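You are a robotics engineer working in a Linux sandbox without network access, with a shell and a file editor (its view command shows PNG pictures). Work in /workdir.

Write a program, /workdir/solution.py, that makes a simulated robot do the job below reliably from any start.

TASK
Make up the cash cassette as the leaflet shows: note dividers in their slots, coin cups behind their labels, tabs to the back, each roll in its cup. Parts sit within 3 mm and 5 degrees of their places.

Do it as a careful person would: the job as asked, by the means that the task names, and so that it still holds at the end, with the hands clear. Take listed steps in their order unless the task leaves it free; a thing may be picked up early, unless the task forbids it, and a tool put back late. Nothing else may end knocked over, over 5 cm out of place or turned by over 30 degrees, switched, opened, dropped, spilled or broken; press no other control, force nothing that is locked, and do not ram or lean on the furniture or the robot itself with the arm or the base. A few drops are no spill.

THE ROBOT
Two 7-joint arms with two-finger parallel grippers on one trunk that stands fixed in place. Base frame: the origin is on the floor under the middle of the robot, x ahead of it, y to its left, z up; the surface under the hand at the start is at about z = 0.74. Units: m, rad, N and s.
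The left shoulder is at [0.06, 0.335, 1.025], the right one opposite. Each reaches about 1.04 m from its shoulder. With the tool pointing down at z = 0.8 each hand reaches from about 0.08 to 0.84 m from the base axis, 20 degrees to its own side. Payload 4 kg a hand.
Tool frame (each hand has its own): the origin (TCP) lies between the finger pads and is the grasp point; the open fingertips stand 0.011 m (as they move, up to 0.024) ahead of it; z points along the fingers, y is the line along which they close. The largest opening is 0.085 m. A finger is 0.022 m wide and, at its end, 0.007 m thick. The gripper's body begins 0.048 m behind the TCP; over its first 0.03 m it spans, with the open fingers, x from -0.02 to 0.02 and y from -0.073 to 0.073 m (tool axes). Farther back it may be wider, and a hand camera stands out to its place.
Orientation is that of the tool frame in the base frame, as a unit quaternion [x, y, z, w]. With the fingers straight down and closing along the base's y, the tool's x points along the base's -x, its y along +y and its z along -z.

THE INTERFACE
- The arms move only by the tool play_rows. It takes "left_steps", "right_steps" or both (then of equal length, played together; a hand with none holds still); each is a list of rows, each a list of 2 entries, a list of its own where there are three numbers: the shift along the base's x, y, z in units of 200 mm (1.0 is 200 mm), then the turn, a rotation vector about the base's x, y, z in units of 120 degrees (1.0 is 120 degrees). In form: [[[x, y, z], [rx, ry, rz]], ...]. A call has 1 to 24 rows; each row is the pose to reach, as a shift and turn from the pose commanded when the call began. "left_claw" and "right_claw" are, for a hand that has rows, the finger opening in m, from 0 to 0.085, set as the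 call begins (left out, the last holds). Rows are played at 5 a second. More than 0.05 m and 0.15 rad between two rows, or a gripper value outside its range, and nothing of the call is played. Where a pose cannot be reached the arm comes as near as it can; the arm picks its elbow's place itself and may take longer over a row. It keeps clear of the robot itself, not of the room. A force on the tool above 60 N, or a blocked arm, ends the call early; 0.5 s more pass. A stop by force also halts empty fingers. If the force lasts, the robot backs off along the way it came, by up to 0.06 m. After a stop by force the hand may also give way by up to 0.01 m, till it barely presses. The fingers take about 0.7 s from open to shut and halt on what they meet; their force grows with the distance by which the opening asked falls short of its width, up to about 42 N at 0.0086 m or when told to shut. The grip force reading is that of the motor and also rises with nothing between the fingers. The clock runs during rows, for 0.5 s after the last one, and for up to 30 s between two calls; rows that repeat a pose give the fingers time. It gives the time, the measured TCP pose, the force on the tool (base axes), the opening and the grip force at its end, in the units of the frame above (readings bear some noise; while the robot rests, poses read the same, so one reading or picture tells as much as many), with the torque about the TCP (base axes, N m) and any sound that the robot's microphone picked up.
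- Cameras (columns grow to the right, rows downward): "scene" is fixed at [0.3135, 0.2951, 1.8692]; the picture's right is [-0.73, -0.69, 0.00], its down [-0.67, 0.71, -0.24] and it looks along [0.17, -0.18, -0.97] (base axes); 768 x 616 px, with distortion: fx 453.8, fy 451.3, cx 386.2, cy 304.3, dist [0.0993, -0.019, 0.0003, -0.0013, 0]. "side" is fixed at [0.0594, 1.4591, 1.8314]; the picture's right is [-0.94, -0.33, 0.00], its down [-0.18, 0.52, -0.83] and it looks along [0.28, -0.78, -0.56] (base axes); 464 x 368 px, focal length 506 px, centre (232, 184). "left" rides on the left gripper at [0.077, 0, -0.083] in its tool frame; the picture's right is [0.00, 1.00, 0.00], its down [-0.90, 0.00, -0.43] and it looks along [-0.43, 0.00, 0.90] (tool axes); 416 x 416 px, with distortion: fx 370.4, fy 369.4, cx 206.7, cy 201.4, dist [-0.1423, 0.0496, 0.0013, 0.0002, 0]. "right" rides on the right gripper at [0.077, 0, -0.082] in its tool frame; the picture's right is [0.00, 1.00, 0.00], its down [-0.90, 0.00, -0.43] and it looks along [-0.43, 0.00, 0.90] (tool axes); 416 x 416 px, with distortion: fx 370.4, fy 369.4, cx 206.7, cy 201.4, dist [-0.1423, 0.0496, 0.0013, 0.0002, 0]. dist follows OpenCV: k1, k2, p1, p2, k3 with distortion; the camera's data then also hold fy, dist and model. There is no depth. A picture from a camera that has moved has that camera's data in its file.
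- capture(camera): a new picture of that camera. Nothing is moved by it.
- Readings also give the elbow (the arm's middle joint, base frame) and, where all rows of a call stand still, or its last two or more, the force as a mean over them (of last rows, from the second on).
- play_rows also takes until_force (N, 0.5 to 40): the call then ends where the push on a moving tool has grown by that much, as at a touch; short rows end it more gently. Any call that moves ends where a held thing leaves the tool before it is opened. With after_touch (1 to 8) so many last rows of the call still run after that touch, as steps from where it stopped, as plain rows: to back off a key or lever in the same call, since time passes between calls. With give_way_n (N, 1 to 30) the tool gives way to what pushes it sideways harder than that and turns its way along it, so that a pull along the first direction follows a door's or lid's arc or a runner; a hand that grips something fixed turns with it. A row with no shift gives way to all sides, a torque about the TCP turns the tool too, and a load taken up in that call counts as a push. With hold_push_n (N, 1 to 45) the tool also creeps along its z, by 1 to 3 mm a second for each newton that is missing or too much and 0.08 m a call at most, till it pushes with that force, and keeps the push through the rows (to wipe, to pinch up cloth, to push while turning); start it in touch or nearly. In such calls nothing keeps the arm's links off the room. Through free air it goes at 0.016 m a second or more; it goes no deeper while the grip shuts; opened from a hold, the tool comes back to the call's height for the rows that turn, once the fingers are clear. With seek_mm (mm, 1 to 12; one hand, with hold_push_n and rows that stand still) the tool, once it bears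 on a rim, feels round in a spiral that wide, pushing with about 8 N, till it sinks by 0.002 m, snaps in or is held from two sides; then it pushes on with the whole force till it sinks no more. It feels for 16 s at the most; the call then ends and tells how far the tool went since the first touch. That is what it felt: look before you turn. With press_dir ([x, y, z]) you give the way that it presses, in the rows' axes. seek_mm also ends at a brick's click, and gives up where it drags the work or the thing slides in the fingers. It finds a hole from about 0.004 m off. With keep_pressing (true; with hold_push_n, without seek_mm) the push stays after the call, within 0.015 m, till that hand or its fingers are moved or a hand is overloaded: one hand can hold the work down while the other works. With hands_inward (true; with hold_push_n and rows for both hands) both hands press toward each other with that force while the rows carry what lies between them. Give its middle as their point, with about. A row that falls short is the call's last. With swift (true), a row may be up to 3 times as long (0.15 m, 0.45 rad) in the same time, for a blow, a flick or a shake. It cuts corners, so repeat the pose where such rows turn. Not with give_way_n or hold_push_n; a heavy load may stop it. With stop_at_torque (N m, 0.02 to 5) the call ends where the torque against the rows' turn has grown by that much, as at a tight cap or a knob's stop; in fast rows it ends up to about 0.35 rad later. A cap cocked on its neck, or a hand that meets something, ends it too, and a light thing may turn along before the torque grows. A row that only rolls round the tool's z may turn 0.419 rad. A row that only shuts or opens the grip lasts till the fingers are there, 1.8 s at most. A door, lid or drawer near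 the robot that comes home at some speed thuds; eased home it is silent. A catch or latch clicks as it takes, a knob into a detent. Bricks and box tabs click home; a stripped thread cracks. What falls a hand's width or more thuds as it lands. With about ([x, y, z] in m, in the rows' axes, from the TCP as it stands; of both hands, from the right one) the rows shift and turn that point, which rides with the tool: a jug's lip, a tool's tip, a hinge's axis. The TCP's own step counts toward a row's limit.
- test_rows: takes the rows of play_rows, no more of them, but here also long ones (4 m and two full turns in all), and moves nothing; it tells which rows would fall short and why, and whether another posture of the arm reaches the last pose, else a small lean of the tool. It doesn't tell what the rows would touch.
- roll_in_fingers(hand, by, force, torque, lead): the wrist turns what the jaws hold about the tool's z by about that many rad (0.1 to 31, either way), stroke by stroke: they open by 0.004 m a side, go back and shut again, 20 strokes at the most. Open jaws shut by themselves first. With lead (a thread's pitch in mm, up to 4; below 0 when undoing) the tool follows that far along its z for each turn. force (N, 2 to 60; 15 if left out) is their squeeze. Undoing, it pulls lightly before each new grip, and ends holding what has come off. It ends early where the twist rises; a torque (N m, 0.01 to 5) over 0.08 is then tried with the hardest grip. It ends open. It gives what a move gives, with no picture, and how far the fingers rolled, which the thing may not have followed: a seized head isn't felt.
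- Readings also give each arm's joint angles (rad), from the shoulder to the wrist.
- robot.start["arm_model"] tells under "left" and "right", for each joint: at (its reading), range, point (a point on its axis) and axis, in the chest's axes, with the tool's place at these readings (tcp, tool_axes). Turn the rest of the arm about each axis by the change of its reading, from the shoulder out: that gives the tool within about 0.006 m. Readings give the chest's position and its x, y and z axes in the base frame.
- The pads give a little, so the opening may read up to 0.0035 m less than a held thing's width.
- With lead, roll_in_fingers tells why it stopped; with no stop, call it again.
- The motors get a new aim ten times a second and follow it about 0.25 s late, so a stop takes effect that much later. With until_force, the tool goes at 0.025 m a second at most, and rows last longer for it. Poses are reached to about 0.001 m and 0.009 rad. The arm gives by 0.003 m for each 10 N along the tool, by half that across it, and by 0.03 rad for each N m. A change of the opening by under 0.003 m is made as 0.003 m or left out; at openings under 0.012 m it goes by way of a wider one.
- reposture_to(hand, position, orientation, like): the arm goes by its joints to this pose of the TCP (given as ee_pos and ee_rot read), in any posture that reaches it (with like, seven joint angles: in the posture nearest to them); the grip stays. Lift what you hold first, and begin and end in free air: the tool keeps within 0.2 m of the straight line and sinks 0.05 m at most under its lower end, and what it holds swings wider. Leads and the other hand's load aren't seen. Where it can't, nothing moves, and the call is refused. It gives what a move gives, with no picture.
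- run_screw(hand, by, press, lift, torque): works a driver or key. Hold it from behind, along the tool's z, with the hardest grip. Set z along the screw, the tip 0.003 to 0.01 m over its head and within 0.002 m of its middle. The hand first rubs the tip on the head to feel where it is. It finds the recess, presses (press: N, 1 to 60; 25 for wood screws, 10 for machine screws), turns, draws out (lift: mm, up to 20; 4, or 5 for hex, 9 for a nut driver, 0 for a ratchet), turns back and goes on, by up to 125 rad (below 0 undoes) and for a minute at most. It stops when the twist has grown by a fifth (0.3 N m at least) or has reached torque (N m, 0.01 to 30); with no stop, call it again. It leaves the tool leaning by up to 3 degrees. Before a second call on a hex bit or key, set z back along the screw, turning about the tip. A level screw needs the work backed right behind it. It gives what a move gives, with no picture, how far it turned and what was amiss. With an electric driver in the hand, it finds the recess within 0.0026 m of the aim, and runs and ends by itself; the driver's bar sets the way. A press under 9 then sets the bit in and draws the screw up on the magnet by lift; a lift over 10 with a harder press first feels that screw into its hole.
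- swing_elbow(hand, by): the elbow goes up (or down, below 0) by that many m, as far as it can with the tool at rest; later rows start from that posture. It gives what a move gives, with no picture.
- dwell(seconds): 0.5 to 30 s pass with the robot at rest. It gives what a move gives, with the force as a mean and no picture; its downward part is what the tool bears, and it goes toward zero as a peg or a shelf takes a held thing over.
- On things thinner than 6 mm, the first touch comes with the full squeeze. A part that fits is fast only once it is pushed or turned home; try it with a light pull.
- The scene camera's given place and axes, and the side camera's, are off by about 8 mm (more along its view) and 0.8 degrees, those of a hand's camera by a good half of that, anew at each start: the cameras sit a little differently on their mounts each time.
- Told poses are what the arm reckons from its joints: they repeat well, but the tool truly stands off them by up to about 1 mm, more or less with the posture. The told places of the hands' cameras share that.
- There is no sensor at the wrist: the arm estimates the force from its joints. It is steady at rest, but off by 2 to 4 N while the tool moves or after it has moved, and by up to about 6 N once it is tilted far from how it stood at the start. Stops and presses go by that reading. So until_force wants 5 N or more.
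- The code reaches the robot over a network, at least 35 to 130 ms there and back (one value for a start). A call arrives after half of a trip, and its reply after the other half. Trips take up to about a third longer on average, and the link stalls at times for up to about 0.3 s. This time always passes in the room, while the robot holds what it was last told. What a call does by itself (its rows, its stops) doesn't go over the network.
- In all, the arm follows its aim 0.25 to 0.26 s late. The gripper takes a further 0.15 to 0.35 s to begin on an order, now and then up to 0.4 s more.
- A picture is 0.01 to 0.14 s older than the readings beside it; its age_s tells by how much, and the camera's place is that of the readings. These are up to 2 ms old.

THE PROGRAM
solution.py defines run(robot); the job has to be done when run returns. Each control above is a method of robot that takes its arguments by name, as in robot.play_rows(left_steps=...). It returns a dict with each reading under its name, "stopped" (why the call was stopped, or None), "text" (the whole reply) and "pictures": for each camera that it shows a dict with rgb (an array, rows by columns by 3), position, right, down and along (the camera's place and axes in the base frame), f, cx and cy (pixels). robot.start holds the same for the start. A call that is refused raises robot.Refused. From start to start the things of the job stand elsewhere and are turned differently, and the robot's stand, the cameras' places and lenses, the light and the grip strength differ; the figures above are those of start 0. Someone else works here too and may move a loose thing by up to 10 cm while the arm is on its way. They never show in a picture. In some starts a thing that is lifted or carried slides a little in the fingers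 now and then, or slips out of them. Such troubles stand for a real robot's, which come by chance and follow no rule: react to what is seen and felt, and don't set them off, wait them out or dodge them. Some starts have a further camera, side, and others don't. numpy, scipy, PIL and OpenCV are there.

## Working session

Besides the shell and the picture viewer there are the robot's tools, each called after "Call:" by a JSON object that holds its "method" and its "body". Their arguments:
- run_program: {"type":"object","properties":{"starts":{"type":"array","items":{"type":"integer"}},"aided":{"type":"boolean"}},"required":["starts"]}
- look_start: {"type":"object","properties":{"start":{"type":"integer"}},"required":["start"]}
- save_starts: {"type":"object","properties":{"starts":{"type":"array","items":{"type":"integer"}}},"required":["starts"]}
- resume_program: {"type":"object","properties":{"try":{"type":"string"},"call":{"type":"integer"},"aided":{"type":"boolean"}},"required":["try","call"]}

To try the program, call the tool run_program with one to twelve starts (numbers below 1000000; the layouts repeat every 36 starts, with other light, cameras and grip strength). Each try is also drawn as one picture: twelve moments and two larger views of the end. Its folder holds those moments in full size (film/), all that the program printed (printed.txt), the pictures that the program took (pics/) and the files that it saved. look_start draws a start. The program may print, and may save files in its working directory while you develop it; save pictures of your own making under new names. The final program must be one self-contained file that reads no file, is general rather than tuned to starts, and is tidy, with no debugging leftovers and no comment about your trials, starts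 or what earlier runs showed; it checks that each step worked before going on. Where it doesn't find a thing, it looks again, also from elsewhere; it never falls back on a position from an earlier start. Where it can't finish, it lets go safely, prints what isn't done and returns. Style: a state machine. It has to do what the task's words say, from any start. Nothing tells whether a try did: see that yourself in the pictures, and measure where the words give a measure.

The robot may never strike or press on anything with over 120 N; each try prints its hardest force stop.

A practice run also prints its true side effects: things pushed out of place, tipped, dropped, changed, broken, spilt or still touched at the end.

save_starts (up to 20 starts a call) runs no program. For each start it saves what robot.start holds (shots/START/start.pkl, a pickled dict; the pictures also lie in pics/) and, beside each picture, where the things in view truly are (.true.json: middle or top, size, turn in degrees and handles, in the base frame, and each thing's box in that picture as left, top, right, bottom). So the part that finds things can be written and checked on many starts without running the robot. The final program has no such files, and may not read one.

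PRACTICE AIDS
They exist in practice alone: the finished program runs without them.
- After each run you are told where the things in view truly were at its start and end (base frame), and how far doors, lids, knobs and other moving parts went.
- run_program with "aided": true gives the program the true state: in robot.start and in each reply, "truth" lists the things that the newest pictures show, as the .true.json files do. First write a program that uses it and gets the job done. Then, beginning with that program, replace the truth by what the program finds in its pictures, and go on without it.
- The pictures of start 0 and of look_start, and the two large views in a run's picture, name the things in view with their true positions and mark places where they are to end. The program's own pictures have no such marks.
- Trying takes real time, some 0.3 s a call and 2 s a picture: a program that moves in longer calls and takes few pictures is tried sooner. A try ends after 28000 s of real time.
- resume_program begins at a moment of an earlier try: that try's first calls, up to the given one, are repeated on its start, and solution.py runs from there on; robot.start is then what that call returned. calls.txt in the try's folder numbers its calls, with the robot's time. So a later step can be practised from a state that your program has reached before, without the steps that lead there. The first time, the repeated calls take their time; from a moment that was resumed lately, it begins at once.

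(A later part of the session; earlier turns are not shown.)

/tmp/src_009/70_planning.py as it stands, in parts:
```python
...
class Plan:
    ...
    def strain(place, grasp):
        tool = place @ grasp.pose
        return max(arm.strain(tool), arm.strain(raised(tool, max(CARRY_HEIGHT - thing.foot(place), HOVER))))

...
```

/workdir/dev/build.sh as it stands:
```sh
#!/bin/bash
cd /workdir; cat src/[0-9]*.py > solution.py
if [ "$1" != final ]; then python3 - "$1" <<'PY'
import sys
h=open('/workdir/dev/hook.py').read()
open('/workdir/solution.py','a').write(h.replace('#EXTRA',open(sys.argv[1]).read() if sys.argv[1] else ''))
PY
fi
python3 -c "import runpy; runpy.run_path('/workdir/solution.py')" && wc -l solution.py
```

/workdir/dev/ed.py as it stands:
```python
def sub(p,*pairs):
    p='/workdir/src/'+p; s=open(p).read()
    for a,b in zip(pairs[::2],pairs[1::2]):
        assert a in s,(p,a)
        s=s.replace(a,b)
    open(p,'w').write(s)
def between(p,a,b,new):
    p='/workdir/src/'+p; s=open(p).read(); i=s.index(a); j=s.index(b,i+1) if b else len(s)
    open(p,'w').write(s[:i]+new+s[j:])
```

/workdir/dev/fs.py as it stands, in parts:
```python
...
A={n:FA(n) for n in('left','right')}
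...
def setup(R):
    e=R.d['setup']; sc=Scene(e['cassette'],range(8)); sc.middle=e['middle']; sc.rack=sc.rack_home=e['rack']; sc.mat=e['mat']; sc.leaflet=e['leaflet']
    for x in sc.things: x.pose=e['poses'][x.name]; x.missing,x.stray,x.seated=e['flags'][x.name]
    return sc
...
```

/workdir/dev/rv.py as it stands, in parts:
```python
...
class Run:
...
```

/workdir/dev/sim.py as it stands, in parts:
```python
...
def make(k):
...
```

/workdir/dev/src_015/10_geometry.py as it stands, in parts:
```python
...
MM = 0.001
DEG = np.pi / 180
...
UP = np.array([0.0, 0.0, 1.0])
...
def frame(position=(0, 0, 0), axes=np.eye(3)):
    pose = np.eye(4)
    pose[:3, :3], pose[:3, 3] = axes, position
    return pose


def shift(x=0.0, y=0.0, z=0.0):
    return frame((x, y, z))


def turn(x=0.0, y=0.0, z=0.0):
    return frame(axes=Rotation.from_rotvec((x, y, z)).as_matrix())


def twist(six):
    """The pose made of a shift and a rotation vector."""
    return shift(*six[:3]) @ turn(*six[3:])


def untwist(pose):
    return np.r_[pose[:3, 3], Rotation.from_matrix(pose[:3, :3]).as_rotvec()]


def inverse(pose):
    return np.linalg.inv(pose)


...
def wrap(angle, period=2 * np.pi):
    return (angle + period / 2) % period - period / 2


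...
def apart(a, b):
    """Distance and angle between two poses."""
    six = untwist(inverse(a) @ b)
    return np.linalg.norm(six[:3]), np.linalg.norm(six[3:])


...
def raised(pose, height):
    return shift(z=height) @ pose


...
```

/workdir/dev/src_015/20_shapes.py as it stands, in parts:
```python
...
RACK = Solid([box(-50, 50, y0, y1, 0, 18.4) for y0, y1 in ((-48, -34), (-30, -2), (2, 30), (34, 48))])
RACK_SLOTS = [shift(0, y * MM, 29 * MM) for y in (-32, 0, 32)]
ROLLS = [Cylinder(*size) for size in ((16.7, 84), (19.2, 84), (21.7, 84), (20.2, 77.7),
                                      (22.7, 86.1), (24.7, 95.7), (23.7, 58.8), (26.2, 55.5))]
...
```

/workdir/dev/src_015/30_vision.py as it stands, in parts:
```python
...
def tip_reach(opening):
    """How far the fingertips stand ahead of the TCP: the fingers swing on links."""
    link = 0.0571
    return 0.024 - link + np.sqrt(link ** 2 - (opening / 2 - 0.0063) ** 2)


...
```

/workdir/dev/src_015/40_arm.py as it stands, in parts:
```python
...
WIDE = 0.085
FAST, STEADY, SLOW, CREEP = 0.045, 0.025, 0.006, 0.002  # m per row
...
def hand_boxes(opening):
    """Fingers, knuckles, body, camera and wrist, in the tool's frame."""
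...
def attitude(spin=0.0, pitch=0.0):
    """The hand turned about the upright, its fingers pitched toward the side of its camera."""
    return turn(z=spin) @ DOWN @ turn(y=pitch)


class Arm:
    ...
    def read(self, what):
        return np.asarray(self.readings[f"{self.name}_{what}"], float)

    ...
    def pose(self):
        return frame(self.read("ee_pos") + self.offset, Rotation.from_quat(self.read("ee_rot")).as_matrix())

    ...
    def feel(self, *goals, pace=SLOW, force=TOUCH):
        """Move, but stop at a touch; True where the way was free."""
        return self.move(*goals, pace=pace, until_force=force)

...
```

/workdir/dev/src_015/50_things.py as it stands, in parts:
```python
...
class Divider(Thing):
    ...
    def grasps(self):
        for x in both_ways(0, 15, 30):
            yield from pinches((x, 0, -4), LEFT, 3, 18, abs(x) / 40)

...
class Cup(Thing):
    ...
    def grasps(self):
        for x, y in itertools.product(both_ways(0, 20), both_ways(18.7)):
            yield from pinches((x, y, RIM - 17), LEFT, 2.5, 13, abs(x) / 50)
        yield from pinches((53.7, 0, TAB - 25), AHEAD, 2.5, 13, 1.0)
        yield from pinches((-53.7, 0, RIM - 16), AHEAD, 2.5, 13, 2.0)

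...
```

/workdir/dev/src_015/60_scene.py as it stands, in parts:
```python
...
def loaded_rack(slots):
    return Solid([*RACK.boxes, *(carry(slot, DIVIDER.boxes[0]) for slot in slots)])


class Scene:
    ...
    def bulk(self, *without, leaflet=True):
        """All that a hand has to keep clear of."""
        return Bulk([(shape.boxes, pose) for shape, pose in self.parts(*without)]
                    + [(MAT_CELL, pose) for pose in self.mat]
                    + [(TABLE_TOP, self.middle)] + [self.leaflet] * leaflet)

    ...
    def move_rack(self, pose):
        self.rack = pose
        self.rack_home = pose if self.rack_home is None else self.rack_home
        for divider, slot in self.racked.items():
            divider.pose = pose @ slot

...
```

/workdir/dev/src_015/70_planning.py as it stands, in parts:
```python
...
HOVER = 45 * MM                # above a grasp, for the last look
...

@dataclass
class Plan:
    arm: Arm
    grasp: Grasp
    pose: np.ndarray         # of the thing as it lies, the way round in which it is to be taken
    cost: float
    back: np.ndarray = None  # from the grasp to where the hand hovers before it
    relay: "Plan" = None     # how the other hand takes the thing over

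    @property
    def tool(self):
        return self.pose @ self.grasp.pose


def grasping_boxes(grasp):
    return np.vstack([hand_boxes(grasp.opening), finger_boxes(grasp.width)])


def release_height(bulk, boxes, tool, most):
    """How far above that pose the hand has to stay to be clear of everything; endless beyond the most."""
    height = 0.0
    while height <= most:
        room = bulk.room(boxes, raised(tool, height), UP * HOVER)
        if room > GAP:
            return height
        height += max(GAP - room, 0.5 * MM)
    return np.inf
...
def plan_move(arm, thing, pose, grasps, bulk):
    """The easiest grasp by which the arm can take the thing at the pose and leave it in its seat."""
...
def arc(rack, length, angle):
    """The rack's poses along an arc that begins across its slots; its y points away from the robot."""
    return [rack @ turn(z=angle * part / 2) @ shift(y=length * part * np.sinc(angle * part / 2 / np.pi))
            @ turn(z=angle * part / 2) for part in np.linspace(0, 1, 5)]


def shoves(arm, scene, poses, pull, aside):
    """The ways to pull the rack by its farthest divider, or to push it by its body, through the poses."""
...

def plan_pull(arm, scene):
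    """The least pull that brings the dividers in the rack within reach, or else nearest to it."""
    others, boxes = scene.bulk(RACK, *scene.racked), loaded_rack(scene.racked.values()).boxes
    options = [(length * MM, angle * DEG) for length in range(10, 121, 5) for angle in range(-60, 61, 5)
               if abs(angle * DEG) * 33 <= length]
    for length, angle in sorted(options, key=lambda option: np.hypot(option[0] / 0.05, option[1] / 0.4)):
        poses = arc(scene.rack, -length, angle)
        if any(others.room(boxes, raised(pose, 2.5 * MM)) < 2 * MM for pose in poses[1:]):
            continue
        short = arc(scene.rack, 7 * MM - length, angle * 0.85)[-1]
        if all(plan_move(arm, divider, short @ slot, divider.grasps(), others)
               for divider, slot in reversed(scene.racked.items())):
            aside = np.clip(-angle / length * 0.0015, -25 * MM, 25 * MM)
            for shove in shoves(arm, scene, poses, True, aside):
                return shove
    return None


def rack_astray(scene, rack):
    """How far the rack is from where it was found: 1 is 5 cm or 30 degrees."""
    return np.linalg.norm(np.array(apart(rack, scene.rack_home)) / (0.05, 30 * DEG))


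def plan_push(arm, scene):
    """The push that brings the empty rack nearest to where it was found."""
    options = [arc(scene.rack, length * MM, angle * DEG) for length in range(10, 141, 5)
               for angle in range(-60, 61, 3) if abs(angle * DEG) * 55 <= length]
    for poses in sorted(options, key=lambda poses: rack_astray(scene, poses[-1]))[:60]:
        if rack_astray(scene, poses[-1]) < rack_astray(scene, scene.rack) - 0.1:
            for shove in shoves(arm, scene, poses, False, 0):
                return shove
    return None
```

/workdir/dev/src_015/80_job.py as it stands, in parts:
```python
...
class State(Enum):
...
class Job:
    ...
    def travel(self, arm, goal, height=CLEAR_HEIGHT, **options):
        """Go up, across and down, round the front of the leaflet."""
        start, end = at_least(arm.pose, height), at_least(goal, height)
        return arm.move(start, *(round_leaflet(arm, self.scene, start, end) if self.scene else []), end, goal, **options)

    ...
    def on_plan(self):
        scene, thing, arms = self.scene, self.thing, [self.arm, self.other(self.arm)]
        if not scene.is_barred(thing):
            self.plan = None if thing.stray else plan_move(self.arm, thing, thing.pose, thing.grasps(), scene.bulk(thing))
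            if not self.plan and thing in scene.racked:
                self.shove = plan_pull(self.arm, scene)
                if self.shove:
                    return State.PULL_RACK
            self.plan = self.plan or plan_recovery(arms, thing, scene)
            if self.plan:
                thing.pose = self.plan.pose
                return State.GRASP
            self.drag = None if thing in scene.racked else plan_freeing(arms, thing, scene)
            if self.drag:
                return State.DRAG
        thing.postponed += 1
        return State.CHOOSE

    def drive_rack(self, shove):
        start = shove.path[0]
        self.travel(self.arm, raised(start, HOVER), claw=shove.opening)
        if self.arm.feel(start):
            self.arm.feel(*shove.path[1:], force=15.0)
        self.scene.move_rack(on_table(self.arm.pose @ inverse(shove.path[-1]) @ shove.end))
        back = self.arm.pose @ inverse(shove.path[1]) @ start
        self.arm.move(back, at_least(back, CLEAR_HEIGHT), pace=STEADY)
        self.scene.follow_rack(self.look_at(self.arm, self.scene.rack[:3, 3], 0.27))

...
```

View /workdir/view/a.png

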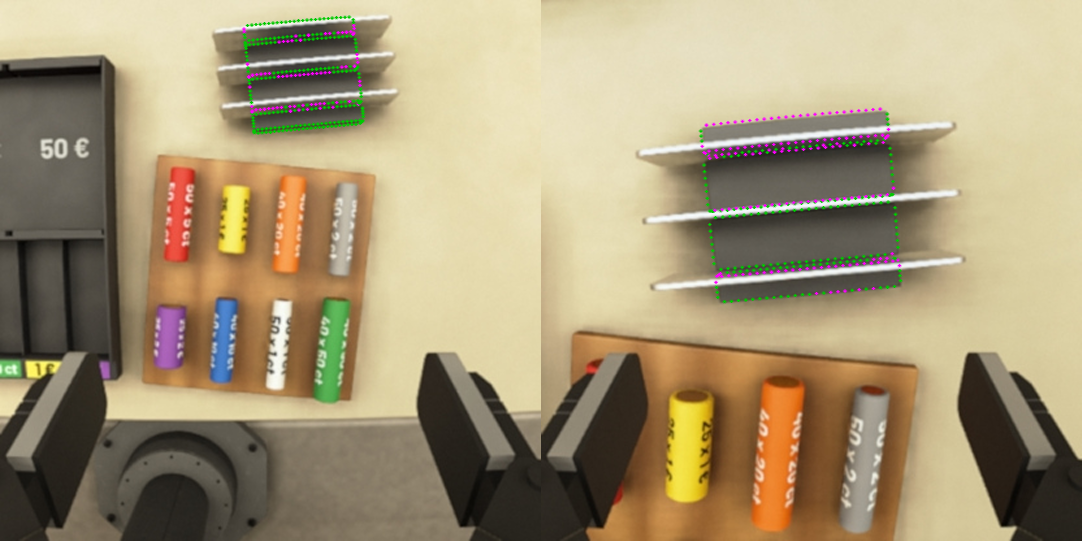

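```bash
cd /workdir/dev; cat > e.py <<'E'
from ed import *
between('70_planning.py','def plan_pull(','def rack_astray','''def plan_unracking(arm, divider, pose, bulk):
    """As plan_move, but the fingers may lean the divider toward the robot by the play in its slot."""
    upright, leaning = (plan_move(arm, divider, pose @ way, divider.grasps(), bulk) for way in (np.eye(4), SLOT_PLAY))
    return leaning if not upright or (leaning and leaning.cost < upright.cost - 0.6) else upright


def plan_pull(arm, scene):
    """The least pull that brings all the dividers in the rack within reach, even if it falls short; else the best."""
    others, boxes = scene.bulk(RACK, *scene.racked), loaded_rack(scene.racked.values()).boxes

    def beyond_reach(rack):
        return sum(not plan_move(arm, divider, rack @ slot @ SLOT_PLAY, divider.grasps(), others)
                   for divider, slot in scene.racked.items())

    options = [(length * MM, angle * DEG) for length in range(8, 121, 4) for angle in range(-60, 61, 4)
               if abs(angle * DEG) * 33 <= length]
    best, least = None, 2 * beyond_reach(scene.rack)
    for length, angle in sorted(options, key=lambda option: np.hypot(option[0] / 0.05, option[1] / 0.4)):
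        poses = arc(scene.rack, -length, angle)
        room = min(others.room(boxes, raised(pose, 2.5 * MM)) for pose in poses[1:])
        if room > -3 * MM and least > 0:
            flaws = (room < 2 * MM) / 2 + 2 * beyond_reach(poses[-1])
            if flaws < least:
                flaws += beyond_reach(arc(scene.rack, 7 * MM - length, angle * 0.85)[-1]) / 2
            aside = np.clip(-angle / length * 0.0015, -25 * MM, 25 * MM)
            shove = flaws < least and next(shoves(arm, scene, poses, True, aside), None)
            if shove:
                best, least = shove, flaws
    return best


''')
sub('20_shapes.py',"""ROLLS = [""","""SLOT_PLAY = shift(z=-17 * MM) @ turn(x=4 * DEG) @ shift(z=17 * MM)
ROLLS = [""")
between('80_job.py',"            self.plan = None if thing.stray else","            self.plan = self.plan or plan_recovery","""            planner = plan_unracking if thing in scene.racked else plan_move
            self.plan = None if thing.stray else planner(self.arm, thing, thing.pose, thing.grasps(), scene.bulk(thing))
            if not self.plan and thing in scene.racked:
                self.shove = plan_pull(self.arm, scene)
                if self.shove:
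                    return State.PULL_RACK
""")
sub('70_planning.py',"def plan_unracking(arm, divider, pose, bulk):","def plan_unracking(arm, divider, pose, grasps, bulk):",
"plan_move(arm, divider, pose @ way, divider.grasps(), bulk)","plan_move(arm, divider, pose @ way, grasps, bulk)")
sub('80_job.py',"planner(self.arm, thing, thing.pose, thing.grasps(), scene.bulk(thing))","planner(self.arm, thing, thing.pose, [*thing.grasps()], scene.bulk(thing))")
E
python3 e.py; cat > sim2.py <<'E'
from fs import *
import sim
from multiprocessing import Pool
def scene(k):
    for pat in sorted(glob.glob('../runs/01[4-9]*')+glob.glob('../runs/02*'),reverse=True):
        if int(pat.split('start')[1])%36==k:
            R=Run(pat.split('/')[-1])
            if R.d.get('setup') and R.d['setup']['rack'] is not None: return setup(R),'real'
    return sim.make(k),'sim'
def job(a):
    k,seed=a; t0=time.time(); sc,how=scene(k); o=[]; arm=A['right']
    if seed:
        g=np.random.default_rng(seed+k); sc.rack_home=None; sc.move_rack(sc.rack@shift(*g.normal(0,.002,2))@turn(z=g.normal(0,.015)))
    for t in sc.things[:3]:
        for i in range(3):
            p=plan_unracking(arm,t,t.pose,[*t.grasps()],sc.bulk(t))
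            if p: break
            s=plan_pull(arm,sc)
            if not s: break
            o.append('PULL %.0f/%.0f'%tuple(np.array(apart(sc.rack,s.end))/(MM,DEG))); sc.move_rack(s.end)
        o.append('NONE' if not p else '%.1f%s'%(p.cost,'L'*int(p.pose[2,2]<.999)))
        t.pose=t.seat; sc.racked.pop(t,None)
    for i in range(3):
        if rack_astray(sc,sc.rack)>.5:
            s=plan_push(arm,sc); o.append('PUSH %.1f>%s'%(rack_astray(sc,sc.rack),s and '%.1f'%rack_astray(sc,s.end)))
            if not s: break
            sc.move_rack(s.end)
    return ' '.join(map(str,[k,how,*o,'%.0fs'%(time.time()-t0)]))
if __name__=='__main__':
    for r in Pool(2).map(job,[(k,s) for k in (map(int,sys.argv[2:]) if sys.argv[2:] else range(36)) for s in range(int(sys.argv[1]))],1): print(r)
E
export OMP_NUM_THREADS=1 OPENBLAS_NUM_THREADS=1; time python3 sim2.py 1
```

```text
0 sim 0.0 0.3 0.5 0s
1 real PULL 36/28 1.4 2.1 2.3L PUSH 1.2>0.0 20s
2 real 0.0 0.0 0.0 1s
3 sim 0.3 1.2 1.7L 0s
4 sim 0.1 1.3L PULL 12/4 2.2L 1s
5 sim 0.0 0.0 0.4 0s
6 sim 0.0 0.3 1.3 0s
7 sim 0.4 1.1 1.4L 0s
8 sim 0.0 0.3 0.5 0s
9 real 2.1L PULL 16/24 1.4 2.8 PUSH 0.9>None 6s
10 sim 0.0 0.3 1.4 0s
11 sim 0.0 1.2 1.9L 0s
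12 sim 1.0 1.5L PULL 8/4 2.1L 1s
13 sim 0.9 1.2L 2.2L 0s
14 sim 0.0 0.0 0.3 0s
15 sim 0.0 0.3 1.0L 0s
16 sim 0.0 0.1 0.5 0s
17 real 1.5 1.9L 3.5L 0s
18 real 0.3 0.5 1.0 0s
19 real 0.0 0.3 1.2 0s
20 sim 0.8 1.4L PULL 16/4 2.0L 1s
21 sim 0.0 0.0 0.3 0s
22 real PULL 47/36 1.4 2.2 2.9 PUSH 1.5>0.0 27s
23 real PULL 40/12 0.9 1.8 2.2L PUSH 0.9>None 11s
24 real 0.5 1.0 1.4 0s
25 real 1.2 1.7L PULL 8/4 2.5L 1s
26 real 0.0 0.0 0.2 0s
27 real 0.0 0.0 0.5 0s
28 real 0.8 1.6 1.8L 0s
29 real 0.6 1.5 2.2L 0s
30 real PULL 40/28 1.0 1.8 2.1L PUSH 1.2>0.0 26s
31 real 0.5 1.0L PULL 8/4 1.6L 1s
32 real 0.0 0.0 0.9 0s
33 real 0.0 0.0 0.1 0s
34 real 0.5 1.3 1.8L 0s
35 real 1.2L 2.4L PULL 12/4 2.8L 1s
real	0m59.875s
user	1m44.282s
sys	0m0.141s
```

```bash
cd /workdir/dev; python3 - <<'E'
s=open('sim2.py').read()
s=s.replace("    for i in range(3):\n        if rack_astray","    for t in sc.things: t.pose=t.seat\n    for i in range(3):\n        if rack_astray")
open('sim2.py','w').write(s)
E
export OMP_NUM_THREADS=1 OPENBLAS_NUM_THREADS=1; time python3 sim2.py 5 9 17 22 23 35
```

```text
9 real 2.1L PULL 16/24 1.4 2.8 PUSH 0.9>None 7s
9 real 1.9L PULL 24/20 1.4 2.9 PUSH 0.8>None 6s
9 real 2.3L PULL 16/24 1.6 3.1 PUSH 0.9>None 6s
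9 real 2.3L PULL 16/24 1.6 3.1 PUSH 0.9>None 7s
9 real 1.9L PULL 16/24 1.3 2.8 PUSH 0.9>None 5s
17 real 1.5 1.9L 3.5L 0s
17 real 1.5 1.8L 3.5L 0s
17 real 1.6 1.9L PULL 8/0 3.0L 1s
17 real 1.0L 2.0L PULL 8/4 2.3L 1s
17 real 1.5 1.8L 3.0L 0s
22 real PULL 47/36 1.4 2.2 2.9 PUSH 1.5>0.0 28s
22 real PULL 47/36 1.4 2.2 2.9 PUSH 1.5>0.0 28s
22 real PULL 43/36 1.5 2.3 2.9 PUSH 1.5>0.0 28s
22 real PULL 47/36 1.4 2.1 2.6 PUSH 1.5>0.0 29s
22 real PULL 43/36 1.4 2.2 2.9 PUSH 1.5>0.0 29s
23 real PULL 40/12 0.9 1.8 2.2L PUSH 0.9>None 11s
23 real PULL 40/12 1.0 1.9 2.3L PUSH 0.9>None 11s
23 real PULL 40/12 0.9 1.9 2.3L PUSH 0.9>None 11s
23 real 2.2L PULL 28/12 1.9 2.3L PUSH 0.7>0.0 5s
23 real PULL 48/8 0.9 1.9 2.4L PUSH 1.0>None 10s
35 real 1.2L 2.4L PULL 12/4 2.8L 1s
35 real 1.2L 2.4L PULL 8/4 3.0L 1s
35 real 1.1L 2.2L PULL 8/4 2.8L 1s
35 real 1.2L 2.4L PULL 12/4 2.8L 1s
35 real 1.2L 2.4L PULL 12/4 2.8L 1s
real	1m55.667s
user	3m43.015s
sys	0m0.122s
```

```bash
cd /workdir/dev; cat > e.py <<'E'
from ed import *
between('70_planning.py','@dataclass\nclass Shove','def plan_unracking','''@dataclass
class Shove:
    """Two spread fingers go down to the rack, then take it along to its end pose."""
    path: list
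    opening: float
    end: np.ndarray


def arc(rack, length, angle):
    """The rack's poses along an arc that begins across its slots; its y points away from the robot."""
    return [rack @ turn(z=angle * part / 2) @ shift(y=length * part * np.sinc(angle * part / 2 / np.pi))
            @ turn(z=angle * part / 2) for part in np.linspace(0, 1, 5)]


def plan_shove(arm, bulk, poses, opening, spot, depth, pitches):
    """The way to follow the poses with the fingers' near side, so far from their tips, on that spot of the rack."""
    for pitch in pitches:
        hold = frame(spot) @ attitude(np.pi / 2, pitch * DEG) @ shift(11 * MM, 0, depth - tip_reach(opening))
        path = [pose @ hold for pose in poses]
        if all(arm.strain(raised(tool, lift)) < 1 for tool in path for lift in (0, 0.08)) and all(
                bulk.room(hand_boxes(opening), tool, UP * HOVER) > 1.5 * MM for tool in path):
            return Shove(path, opening, poses[-1])
    return None


''')
sub('70_planning.py',
'''    """The least pull that brings all the dividers in the rack within reach, even if it falls short; else the best."""
''','''    """The least pull by the farthest divider that brings them all well within reach, or else the best there is."""
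''',
"""            aside = np.clip(-angle / length * 0.0015, -25 * MM, 25 * MM)
            shove = flaws < least and next(shoves(arm, scene, poses, True, aside), None)
""","""            spot = (np.clip(-angle / length * 0.0015, -25 * MM, 25 * MM), behind, 53 * MM)
            shove = flaws < least and plan_shove(arm, others, [poses[0] @ shift(y=9 * MM), *poses], WIDE,
                                                 spot, 16 * MM, range(0, 51, 5))
""",
"""    def beyond_reach(rack):""","""    behind = max(slot[1, 3] for slot in scene.racked.values()) + 1.5 * MM

    def beyond_reach(rack):""",
""".boxes

    behind""",""".boxes
    behind""")
between('70_planning.py','def plan_push(',None,'''def plan_push(arm, scene):
    """The way back for the empty rack, as far as it is free; the fingertips' corners sit in its nearest slot."""
    way = untwist(inverse(scene.rack) @ scene.rack_home)
    way[5] = wrap(way[5], np.pi)
    shoves = (plan_shove(arm, scene.bulk(RACK), [scene.rack @ twist(way * share * part) for part in (0, 0, 0.5, 1)], 0.07,
                         (0, RACK_SLOTS[0][1, 3], RACK.bounds[1, 2] - 3.5 * MM), 0, (40, 50, 30)) for share in (1, 0.7, 0.4))
    return next(filter(None, shoves), None)
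''')
between('80_job.py','    def drive_rack','        self.scene.move_rack(on_table','''    def drive_rack(self, shove):
        start = shove.path[0]
        self.travel(self.arm, raised(start, HOVER), claw=shove.opening)
        self.arm.feel(raised(start, 8 * MM))
        self.arm.feel(start, pace=CREEP)
        short = self.arm.pose[2, 3] - start[2, 3]
        if short < 4 * MM:
            self.arm.feel(*(raised(tool, short) for tool in shove.path[1:]), force=15.0)
''')
sub('80_job.py',"""        self.arm.feel(raised(start, 8 * MM))
        self.arm.feel(start, pace=CREEP)
""","""        if self.arm.feel(raised(start, 8 * MM)):
            self.arm.feel(start, pace=CREEP)
""")
E
python3 e.py; export OMP_NUM_THREADS=1 OPENBLAS_NUM_THREADS=1; time python3 sim2.py 1 9 22 23 1 30 35 4; cd ..; cat > dev/x.py <<'E'
STOP_AT='1 ct cup'
E
dev/build.sh /workdir/dev/x.py
```

```text
9 real 2.1L PULL 16/24 1.4 2.8 PUSH 0.9>0.0 5s
22 real PULL 47/36 1.4 2.2 2.9 PUSH 1.5>0.0 28s
23 real PULL 40/12 0.9 1.8 2.2L PUSH 0.9>0.0 10s
1 real PULL 36/28 1.4 2.1 2.3L PUSH 1.2>0.0 20s
30 real PULL 40/28 1.0 1.8 2.1L PUSH 1.2>0.0 27s
35 real 1.2L 2.4L PULL 12/4 2.8L 1s
4 sim 0.1 1.3L PULL 12/4 2.2L 1s
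2260 solution.py
real	0m55.413s
user	1m31.234s
sys	0m0.145s
```

Call:
{"method": "run_program", "body": {"starts": [45,59,58,53], "aided": true}}

```text
start 45: the program ran to its end; ended at 385 s after 162 calls; force stops 0; side effects: none; picture: runs/016_start45/film.png
truly, at the start (base frame, m): note divider middle [0.782, -0.26, 0.769], turned -85.0 degrees; note divider middle [0.814, -0.257, 0.769], turned -85.0 degrees; note divider middle [0.846, -0.254, 0.769], turned -85.0 degrees; one cent cup middle [0.761, 0.397, 0.767], turned -95.0 degrees; two cent cup middle [0.579, 0.551, 0.767], turned -99.0 degrees; five cent cup middle [0.584, 0.473, 0.767], turned -81.0 degrees; ten cent cup middle [0.574, 0.342, 0.767], turned -92.0 degrees; twenty cent cup middle [0.758, 0.471, 0.767], turned -88.0 degrees; fifty cent cup middle [0.774, 0.557, 0.767], turned -58.0 degrees; one euro cup middle [0.586, 0.403, 0.767], turned -87.0 degrees; two euro cup middle [0.767, 0.329, 0.767], turned -93.0 degrees; one cent roll middle [0.564, -0.233, 0.758], turned -96.0 degrees; two cent roll middle [0.671, -0.292, 0.76], turned -96.0 degrees; five cent roll middle [0.685, -0.143, 0.761], turned -96.0 degrees; ten cent roll middle [0.569, -0.182, 0.76], turned -96.0 degrees; twenty cent roll middle [0.676, -0.243, 0.761], turned -96.0 degrees
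truly, at the end (base frame, m): note divider middle [0.746, 0.012, 0.771], turned 180.0 degrees; note divider middle [0.746, 0.1, 0.771], turned 0.0 degrees; note divider middle [0.746, 0.188, 0.771], turned 180.0 degrees; one cent cup middle [0.761, 0.397, 0.767], turned -95.0 degrees; two cent cup middle [0.579, 0.551, 0.767], turned -99.0 degrees; five cent cup middle [0.584, 0.473, 0.767], turned -81.0 degrees; ten cent cup middle [0.574, 0.342, 0.767], turned -92.0 degrees; twenty cent cup middle [0.758, 0.471, 0.767], turned -88.0 degrees; fifty cent cup middle [0.774, 0.557, 0.767], turned -58.0 degrees; one euro cup middle [0.586, 0.403, 0.767], turned -87.0 degrees; two euro cup middle [0.767, 0.329, 0.767], turned -93.0 degrees; one cent roll middle [0.564, -0.233, 0.758], turned -96.0 degrees; two cent roll middle [0.675, -0.293, 0.76], turned -95.0 degrees; five cent roll middle [0.685, -0.143, 0.761], turned -96.0 degrees; ten cent roll middle [0.569, -0.182, 0.76], turned -96.0 degrees; twenty cent roll middle [0.676, -0.243, 0.761], turned -96.0 degrees
Not done: 1 ct cup, 2 ct cup, 5 ct cup, 10 ct cup, 20 ct cup, 50 ct cup, 1 euro cup, 2 euro cup, 1 ct roll, 2 ct roll, 5 ct roll, 10 ct roll, 20 ct roll, 50 ct roll, 1 euro roll, 2 euro roll
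t385 middleD:pdH

start 59: the program ran to its end; ended at 317 s after 136 calls; force stops 0; side effects: none; picture: runs/016_start59/film.png
truly, at the start (base frame, m): note divider middle [0.821, -0.348, 0.769], turned -79.0 degrees; note divider middle [0.852, -0.341, 0.769], turned -79.0 degrees; note divider middle [0.883, -0.335, 0.769], turned -79.0 degrees; one cent cup middle [0.728, 0.298, 0.767], turned -86.0 degrees; two cent cup middle [0.585, 0.474, 0.767], turned 62.0 degrees; five cent cup middle [0.596, 0.364, 0.767], turned -88.0 degrees; ten cent cup middle [0.593, 0.24, 0.767], turned -87.0 degrees; twenty cent cup middle [0.836, 0.373, 0.767], turned -91.0 degrees; fifty cent cup middle [0.729, 0.46, 0.767], turned -78.0 degrees; one euro cup middle [0.585, 0.302, 0.767], turned -89.0 degrees; two euro cup middle [0.73, 0.232, 0.767], turned -93.0 degrees; one cent roll middle [0.563, -0.372, 0.758], turned -88.0 degrees; two cent roll middle [0.677, -0.417, 0.76], turned -88.0 degrees; five cent roll middle [0.671, -0.267, 0.761], turned -88.0 degrees; ten cent roll middle [0.561, -0.321, 0.76], turned -88.0 degrees; twenty cent roll middle [0.675, -0.367, 0.761], turned -88.0 degrees
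truly, at the end (base frame, m): note divider middle [0.747, -0.087, 0.771], turned 0.0 degrees; note divider middle [0.747, 0.001, 0.771], turned 0.0 degrees; note divider middle [0.746, 0.089, 0.771], turned 0.0 degrees; one cent cup middle [0.728, 0.298, 0.767], turned -86.0 degrees; two cent cup middle [0.585, 0.474, 0.767], turned 62.0 degrees; five cent cup middle [0.596, 0.364, 0.767], turned -88.0 degrees; ten cent cup middle [0.593, 0.24, 0.767], turned -87.0 degrees; twenty cent cup middle [0.836, 0.373, 0.767], turned -91.0 degrees; fifty cent cup middle [0.729, 0.46, 0.767], turned -78.0 degrees; one euro cup middle [0.585, 0.302, 0.767], turned -89.0 degrees; two euro cup middle [0.73, 0.232, 0.767], turned -93.0 degrees; one cent roll middle [0.563, -0.372, 0.758], turned -88.0 degrees; two cent roll middle [0.677, -0.417, 0.76], turned -88.0 degrees; five cent roll middle [0.671, -0.267, 0.761], turned -88.0 degrees; ten cent roll middle [0.561, -0.321, 0.76], turned -88.0 degrees; twenty cent roll middle [0.675, -0.367, 0.761], turned -88.0 degrees
Not done: 1 ct cup, 2 ct cup, 5 ct cup, 10 ct cup, 20 ct cup, 50 ct cup, 1 euro cup, 2 euro cup, 1 ct roll, 2 ct roll, 5 ct roll, 10 ct roll, 20 ct roll, 50 ct roll, 1 euro roll, 2 euro roll
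t317 rightD:p

start 58: the program ran to its end; ended at 332 s after 137 calls; force stops 0; side effects: none; picture: runs/016_start58/film.png
truly, at the start (base frame, m): note divider middle [0.883, -0.264, 0.769], turned -90.0 degrees; note divider middle [0.915, -0.264, 0.769], turned -90.0 degrees; note divider middle [0.947, -0.264, 0.769], turned -90.0 degrees; one cent cup middle [0.768, 0.351, 0.767], turned -96.0 degrees; two cent cup middle [0.557, 0.511, 0.767], turned -96.0 degrees; five cent cup middle [0.596, 0.436, 0.767], turned -84.0 degrees; ten cent cup middle [0.571, 0.282, 0.767], turned -103.0 degrees; twenty cent cup middle [0.794, 0.421, 0.767], turned -89.0 degrees; fifty cent cup middle [0.689, 0.535, 0.767], turned -118.0 degrees; one euro cup middle [0.578, 0.371, 0.767], turned -89.0 degrees; two euro cup middle [0.719, 0.282, 0.767], turned -97.0 degrees; one cent roll middle [0.577, -0.327, 0.758], turned -82.0 degrees; two cent roll middle [0.694, -0.36, 0.76], turned -82.0 degrees; five cent roll middle [0.675, -0.212, 0.761], turned -82.0 degrees; ten cent roll middle [0.57, -0.276, 0.76], turned -82.0 degrees; twenty cent roll middle [0.688, -0.311, 0.761], turned -82.0 degrees
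truly, at the end (base frame, m): note divider middle [0.746, -0.037, 0.771], turned -180.0 degrees; note divider middle [0.747, 0.05, 0.771], turned 180.0 degrees; note divider middle [0.746, 0.138, 0.771], turned 180.0 degrees; one cent cup middle [0.768, 0.351, 0.767], turned -96.0 degrees; two cent cup middle [0.557, 0.511, 0.767], turned -96.0 degrees; five cent cup middle [0.596, 0.436, 0.767], turned -84.0 degrees; ten cent cup middle [0.571, 0.282, 0.767], turned -103.0 degrees; twenty cent cup middle [0.794, 0.421, 0.767], turned -89.0 degrees; fifty cent cup middle [0.689, 0.535, 0.767], turned -118.0 degrees; one euro cup middle [0.578, 0.371, 0.767], turned -89.0 degrees; two euro cup middle [0.719, 0.282, 0.767], turned -97.0 degrees; one cent roll middle [0.577, -0.327, 0.758], turned -82.0 degrees; two cent roll middle [0.694, -0.36, 0.76], turned -82.0 degrees; five cent roll middle [0.675, -0.212, 0.761], turned -82.0 degrees; ten cent roll middle [0.57, -0.276, 0.76], turned -82.0 degrees; twenty cent roll middle [0.688, -0.311, 0.761], turned -82.0 degrees
Not done: 1 ct cup, 2 ct cup, 5 ct cup, 10 ct cup, 20 ct cup, 50 ct cup, 1 euro cup, 2 euro cup, 1 ct roll, 2 ct roll, 5 ct roll, 10 ct roll, 20 ct roll, 50 ct roll, 1 euro roll, 2 euro roll
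t332 rightD:p

start 53: the program ran to its end; ended at 286 s after 132 calls; force stops 0; side effects: none; picture: runs/016_start53/film.png
truly, at the start (base frame, m): note divider middle [0.81, -0.292, 0.769], turned -115.0 degrees; note divider middle [0.839, -0.306, 0.769], turned -115.0 degrees; note divider middle [0.868, -0.319, 0.769], turned -115.0 degrees; one cent cup middle [0.718, 0.293, 0.767], turned -91.0 degrees; two cent cup middle [0.559, 0.463, 0.767], turned -106.0 degrees; five cent cup middle [0.589, 0.386, 0.767], turned -88.0 degrees; ten cent cup middle [0.56, 0.233, 0.767], turned -98.0 degrees; twenty cent cup middle [0.802, 0.358, 0.767], turned -90.0 degrees; fifty cent cup middle [0.708, 0.487, 0.767], turned -66.0 degrees; one euro cup middle [0.579, 0.306, 0.767], turned -89.0 degrees; two euro cup middle [0.744, 0.231, 0.767], turned -89.0 degrees; one cent roll middle [0.563, -0.375, 0.758], turned -85.0 degrees; two cent roll middle [0.678, -0.413, 0.76], turned -85.0 degrees; five cent roll middle [0.665, -0.264, 0.761], turned -85.0 degrees; ten cent roll middle [0.558, -0.324, 0.76], turned -85.0 degrees; twenty cent roll middle [0.674, -0.364, 0.761], turned -85.0 degrees
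truly, at the end (base frame, m): note divider middle [0.747, -0.088, 0.771], turned -180.0 degrees; note divider middle [0.747, 0.001, 0.771], turned -180.0 degrees; note divider middle [0.746, 0.089, 0.771], turned -180.0 degrees; one cent cup middle [0.718, 0.293, 0.767], turned -91.0 degrees; two cent cup middle [0.559, 0.463, 0.767], turned -106.0 degrees; five cent cup middle [0.589, 0.386, 0.767], turned -88.0 degrees; ten cent cup middle [0.56, 0.233, 0.767], turned -98.0 degrees; twenty cent cup middle [0.802, 0.358, 0.767], turned -90.0 degrees; fifty cent cup middle [0.708, 0.487, 0.767], turned -66.0 degrees; one euro cup middle [0.579, 0.306, 0.767], turned -89.0 degrees; two euro cup middle [0.744, 0.231, 0.767], turned -89.0 degrees; one cent roll middle [0.563, -0.375, 0.758], turned -85.0 degrees; two cent roll middle [0.678, -0.413, 0.76], turned -85.0 degrees; five cent roll middle [0.665, -0.264, 0.761], turned -85.0 degrees; ten cent roll middle [0.558, -0.324, 0.76], turned -85.0 degrees; twenty cent roll middle [0.674, -0.364, 0.761], turned -85.0 degrees
Not done: 1 ct cup, 2 ct cup, 5 ct cup, 10 ct cup, 20 ct cup, 50 ct cup, 1 euro cup, 2 euro cup, 1 ct roll, 2 ct roll, 5 ct roll, 10 ct roll, 20 ct roll, 50 ct roll, 1 euro roll, 2 euro roll
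t286 leftD:p
```

```bash
cd /workdir/dev; for s in 45 59 58 53; do echo $s; W=135 ./lg 016_start$s . | grep -E "rack v|_rack|STOP|feel|plan>|check>" | awk '!/rack v/||!s[substr($0,10,22)]++' | tail -n +2 | head -26; done
```

```text
45
 rack v19 [False] [814. -256.4 -84.5] ['err[0.1 0.5 0.] yaw1 tilt0']
 plan>GRASP #39 r w3 tip[0 0 -1] z[0.3 0. -1.] cost2.0
 check>CHOOSE #60 off 0.1 mm 0.3 deg
 rack v27 [False] [814.2 -256.5 -84.4] ['err[0.2 0.5 0.] yaw1 tilt0']
 plan>PULL_RACK #63 cpu4.3 
 rack v28 [False] [795.1 -254. -102.] ['err[0.1 -0. 0.] yaw0 tilt0']
 pull_rack>CHOOSE #70 
 plan>GRASP #71 r w3 tip[0 0 2] z[0.5 0. -0.8] cost1.3
 #77 STOP  14 (right hand): LEFT THE TOOL
 plan>GRASP #85 cpu1.7 r w48 tip[56 2 0] z[-0.4 -0.9 -0.2] => l w3 tip[-15 0 -2] z[0.1 0. -1.] cost9.6
 check>CHOOSE #120 off 0.2 mm 0.3 deg
 rack v45 [False] [795.6 -254.2 -101.9] ['err[-0.1 0.2 0.] yaw0 tilt0']
 plan>GRASP #124 r w3 tip[0 0 3] z[0.6 0. -0.8] cost3.1
 check>CHOOSE #145 off 0.2 mm 0.2 deg
 rack v53 [] [795.5 -254.3 -102.1] []
 rack v54 [] [814.3 -256.4 -86.8] []
 return_rack>RETURN_RACK #155 
 return_rack>INSPECT #155 
59
 rack v19 [False] [852.3 -341.5 -78.5] ['err[-0.1 0.1 0.] yaw0 tilt0']
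 rack v20 [False] [852.5 -342. -78.6] ['err[0.2 -0.4 0.] yaw0 tilt0']
 plan>PULL_RACK #41 cpu8.6 
 rack v21 [False] [833.3 -347.9 -63.1] ['err[0.7 -0.4 0.] yaw-0 tilt0']
 pull_rack>CHOOSE #48 
 rack v22 [False] [833.1 -347.9 -63.] ['err[0.6 -0.5 0.] yaw-0 tilt0']
 plan>GRASP #50 r w3 tip[0 0 0] z[0.4 0. -0.9] cost1.2
 check>CHOOSE #71 off 0.2 mm 0.3 deg
 rack v30 [False] [832.7 -348. -63.2] ['err[0.7 -1. 0.] yaw-0 tilt0']
 plan>GRASP #74 r w3 tip[0 0 0] z[0.4 0. -0.9] cost1.6
 check>CHOOSE #95 off 0.2 mm 0.2 deg
 rack v38 [False] [832.8 -348.3 -63.2] ['err[2.3 0.1 0.] yaw-0 tilt5']
 plan>GRASP #98 r w3 tip[-15 0 2] z[0.5 0. -0.8] cost2.8
 check>CHOOSE #119 off 0.4 mm 0.2 deg
 rack v46 [] [833.1 -347.8 -63.6] []
 rack v47 [] [851.7 -340.7 -77.7] []
 return_rack>RETURN_RACK #129 
 return_rack>INSPECT #129 
58
 rack v19 [False] [915.1 -264.6 -89.8] ['err[0.1 -0.7 0.] yaw0 tilt0']
 rack v20 [False] [914.9 -264.6 -89.9] ['err[-0.1 -0.7 0.] yaw0 tilt0']
 plan>PULL_RACK #41 cpu25.8 
 rack v21 [False] [873.9 -251.6 -124.6] ['err[-0.4 -0.5 0.] yaw0 tilt0']
 pull_rack>CHOOSE #49 cpu1.6 
 rack v22 [False] [874.1 -252. -124.6] ['err[-0.2 -0.9 0.] yaw0 tilt0']
 plan>GRASP #51 r w3 tip[0 0 2] z[0.5 0. -0.8] cost1.6
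 check>CHOOSE #72 off 0.3 mm 0.2 deg
 rack v30 [False] [874. -252. -124.5] ['err[0. -1. 0.] yaw0 tilt0']
 plan>GRASP #75 r w3 tip[0 0 2] z[0.5 0. -0.8] cost1.9
 check>CHOOSE #96 off 0.3 mm 0.2 deg
 plan>GRASP #99 r w3 tip[0 0 3] z[0.6 0. -0.8] cost2.6
 check>CHOOSE #120 off 0.2 mm 0.3 deg
 rack v46 [] [874. -252. -124.4] []
 rack v47 [] [914.9 -261.5 -90.7] []
 return_rack>RETURN_RACK #130 
 return_rack>INSPECT #130 
53
 rack v19 [False] [840.2 -306.8 -115.] ['err[1.2 -1.2 0.] yaw-0 tilt0']
 rack v20 [False] [840.2 -307.2 -115.] ['err[1.2 -1.7 0.] yaw-0 tilt0']
 plan>GRASP #41 r w3 tip[0 0 0] z[0.4 0. -0.9] cost1.6
 check>CHOOSE #61 off 0.2 mm 0.3 deg
 rack v28 [False] [840.3 -307. -114.9] ['err[1.3 -1. 0.] yaw0 tilt0']
 plan>GRASP #64 r w3 tip[0 0 0] z[0.4 0. -0.9] cost1.9
 check>CHOOSE #85 off 0.3 mm 0.3 deg
 rack v36 [False] [841.2 -307.5 -114.7] ['err[1.3 -1.9 0.] yaw0 tilt0']
 plan>PULL_RACK #88 
 rack v37 [False] [837.2 -305.2 -118.3] ['err[2.4 -2.3 0.] yaw-0 tilt5']
 pull_rack>CHOOSE #95 cpu1.1 
 rack v38 [False] [837. -305.3 -118.4] ['err[2.1 -2.5 0.] yaw-0 tilt5']
 plan>GRASP #97 r w3 tip[0 0 2] z[0.5 0. -0.8] cost2.4
 check>CHOOSE #118 off 0.2 mm 0.2 deg
 return_rack>INSPECT #118 
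```

```bash
cd /workdir; dev/build.sh
```

```text
2259 solution.py
```

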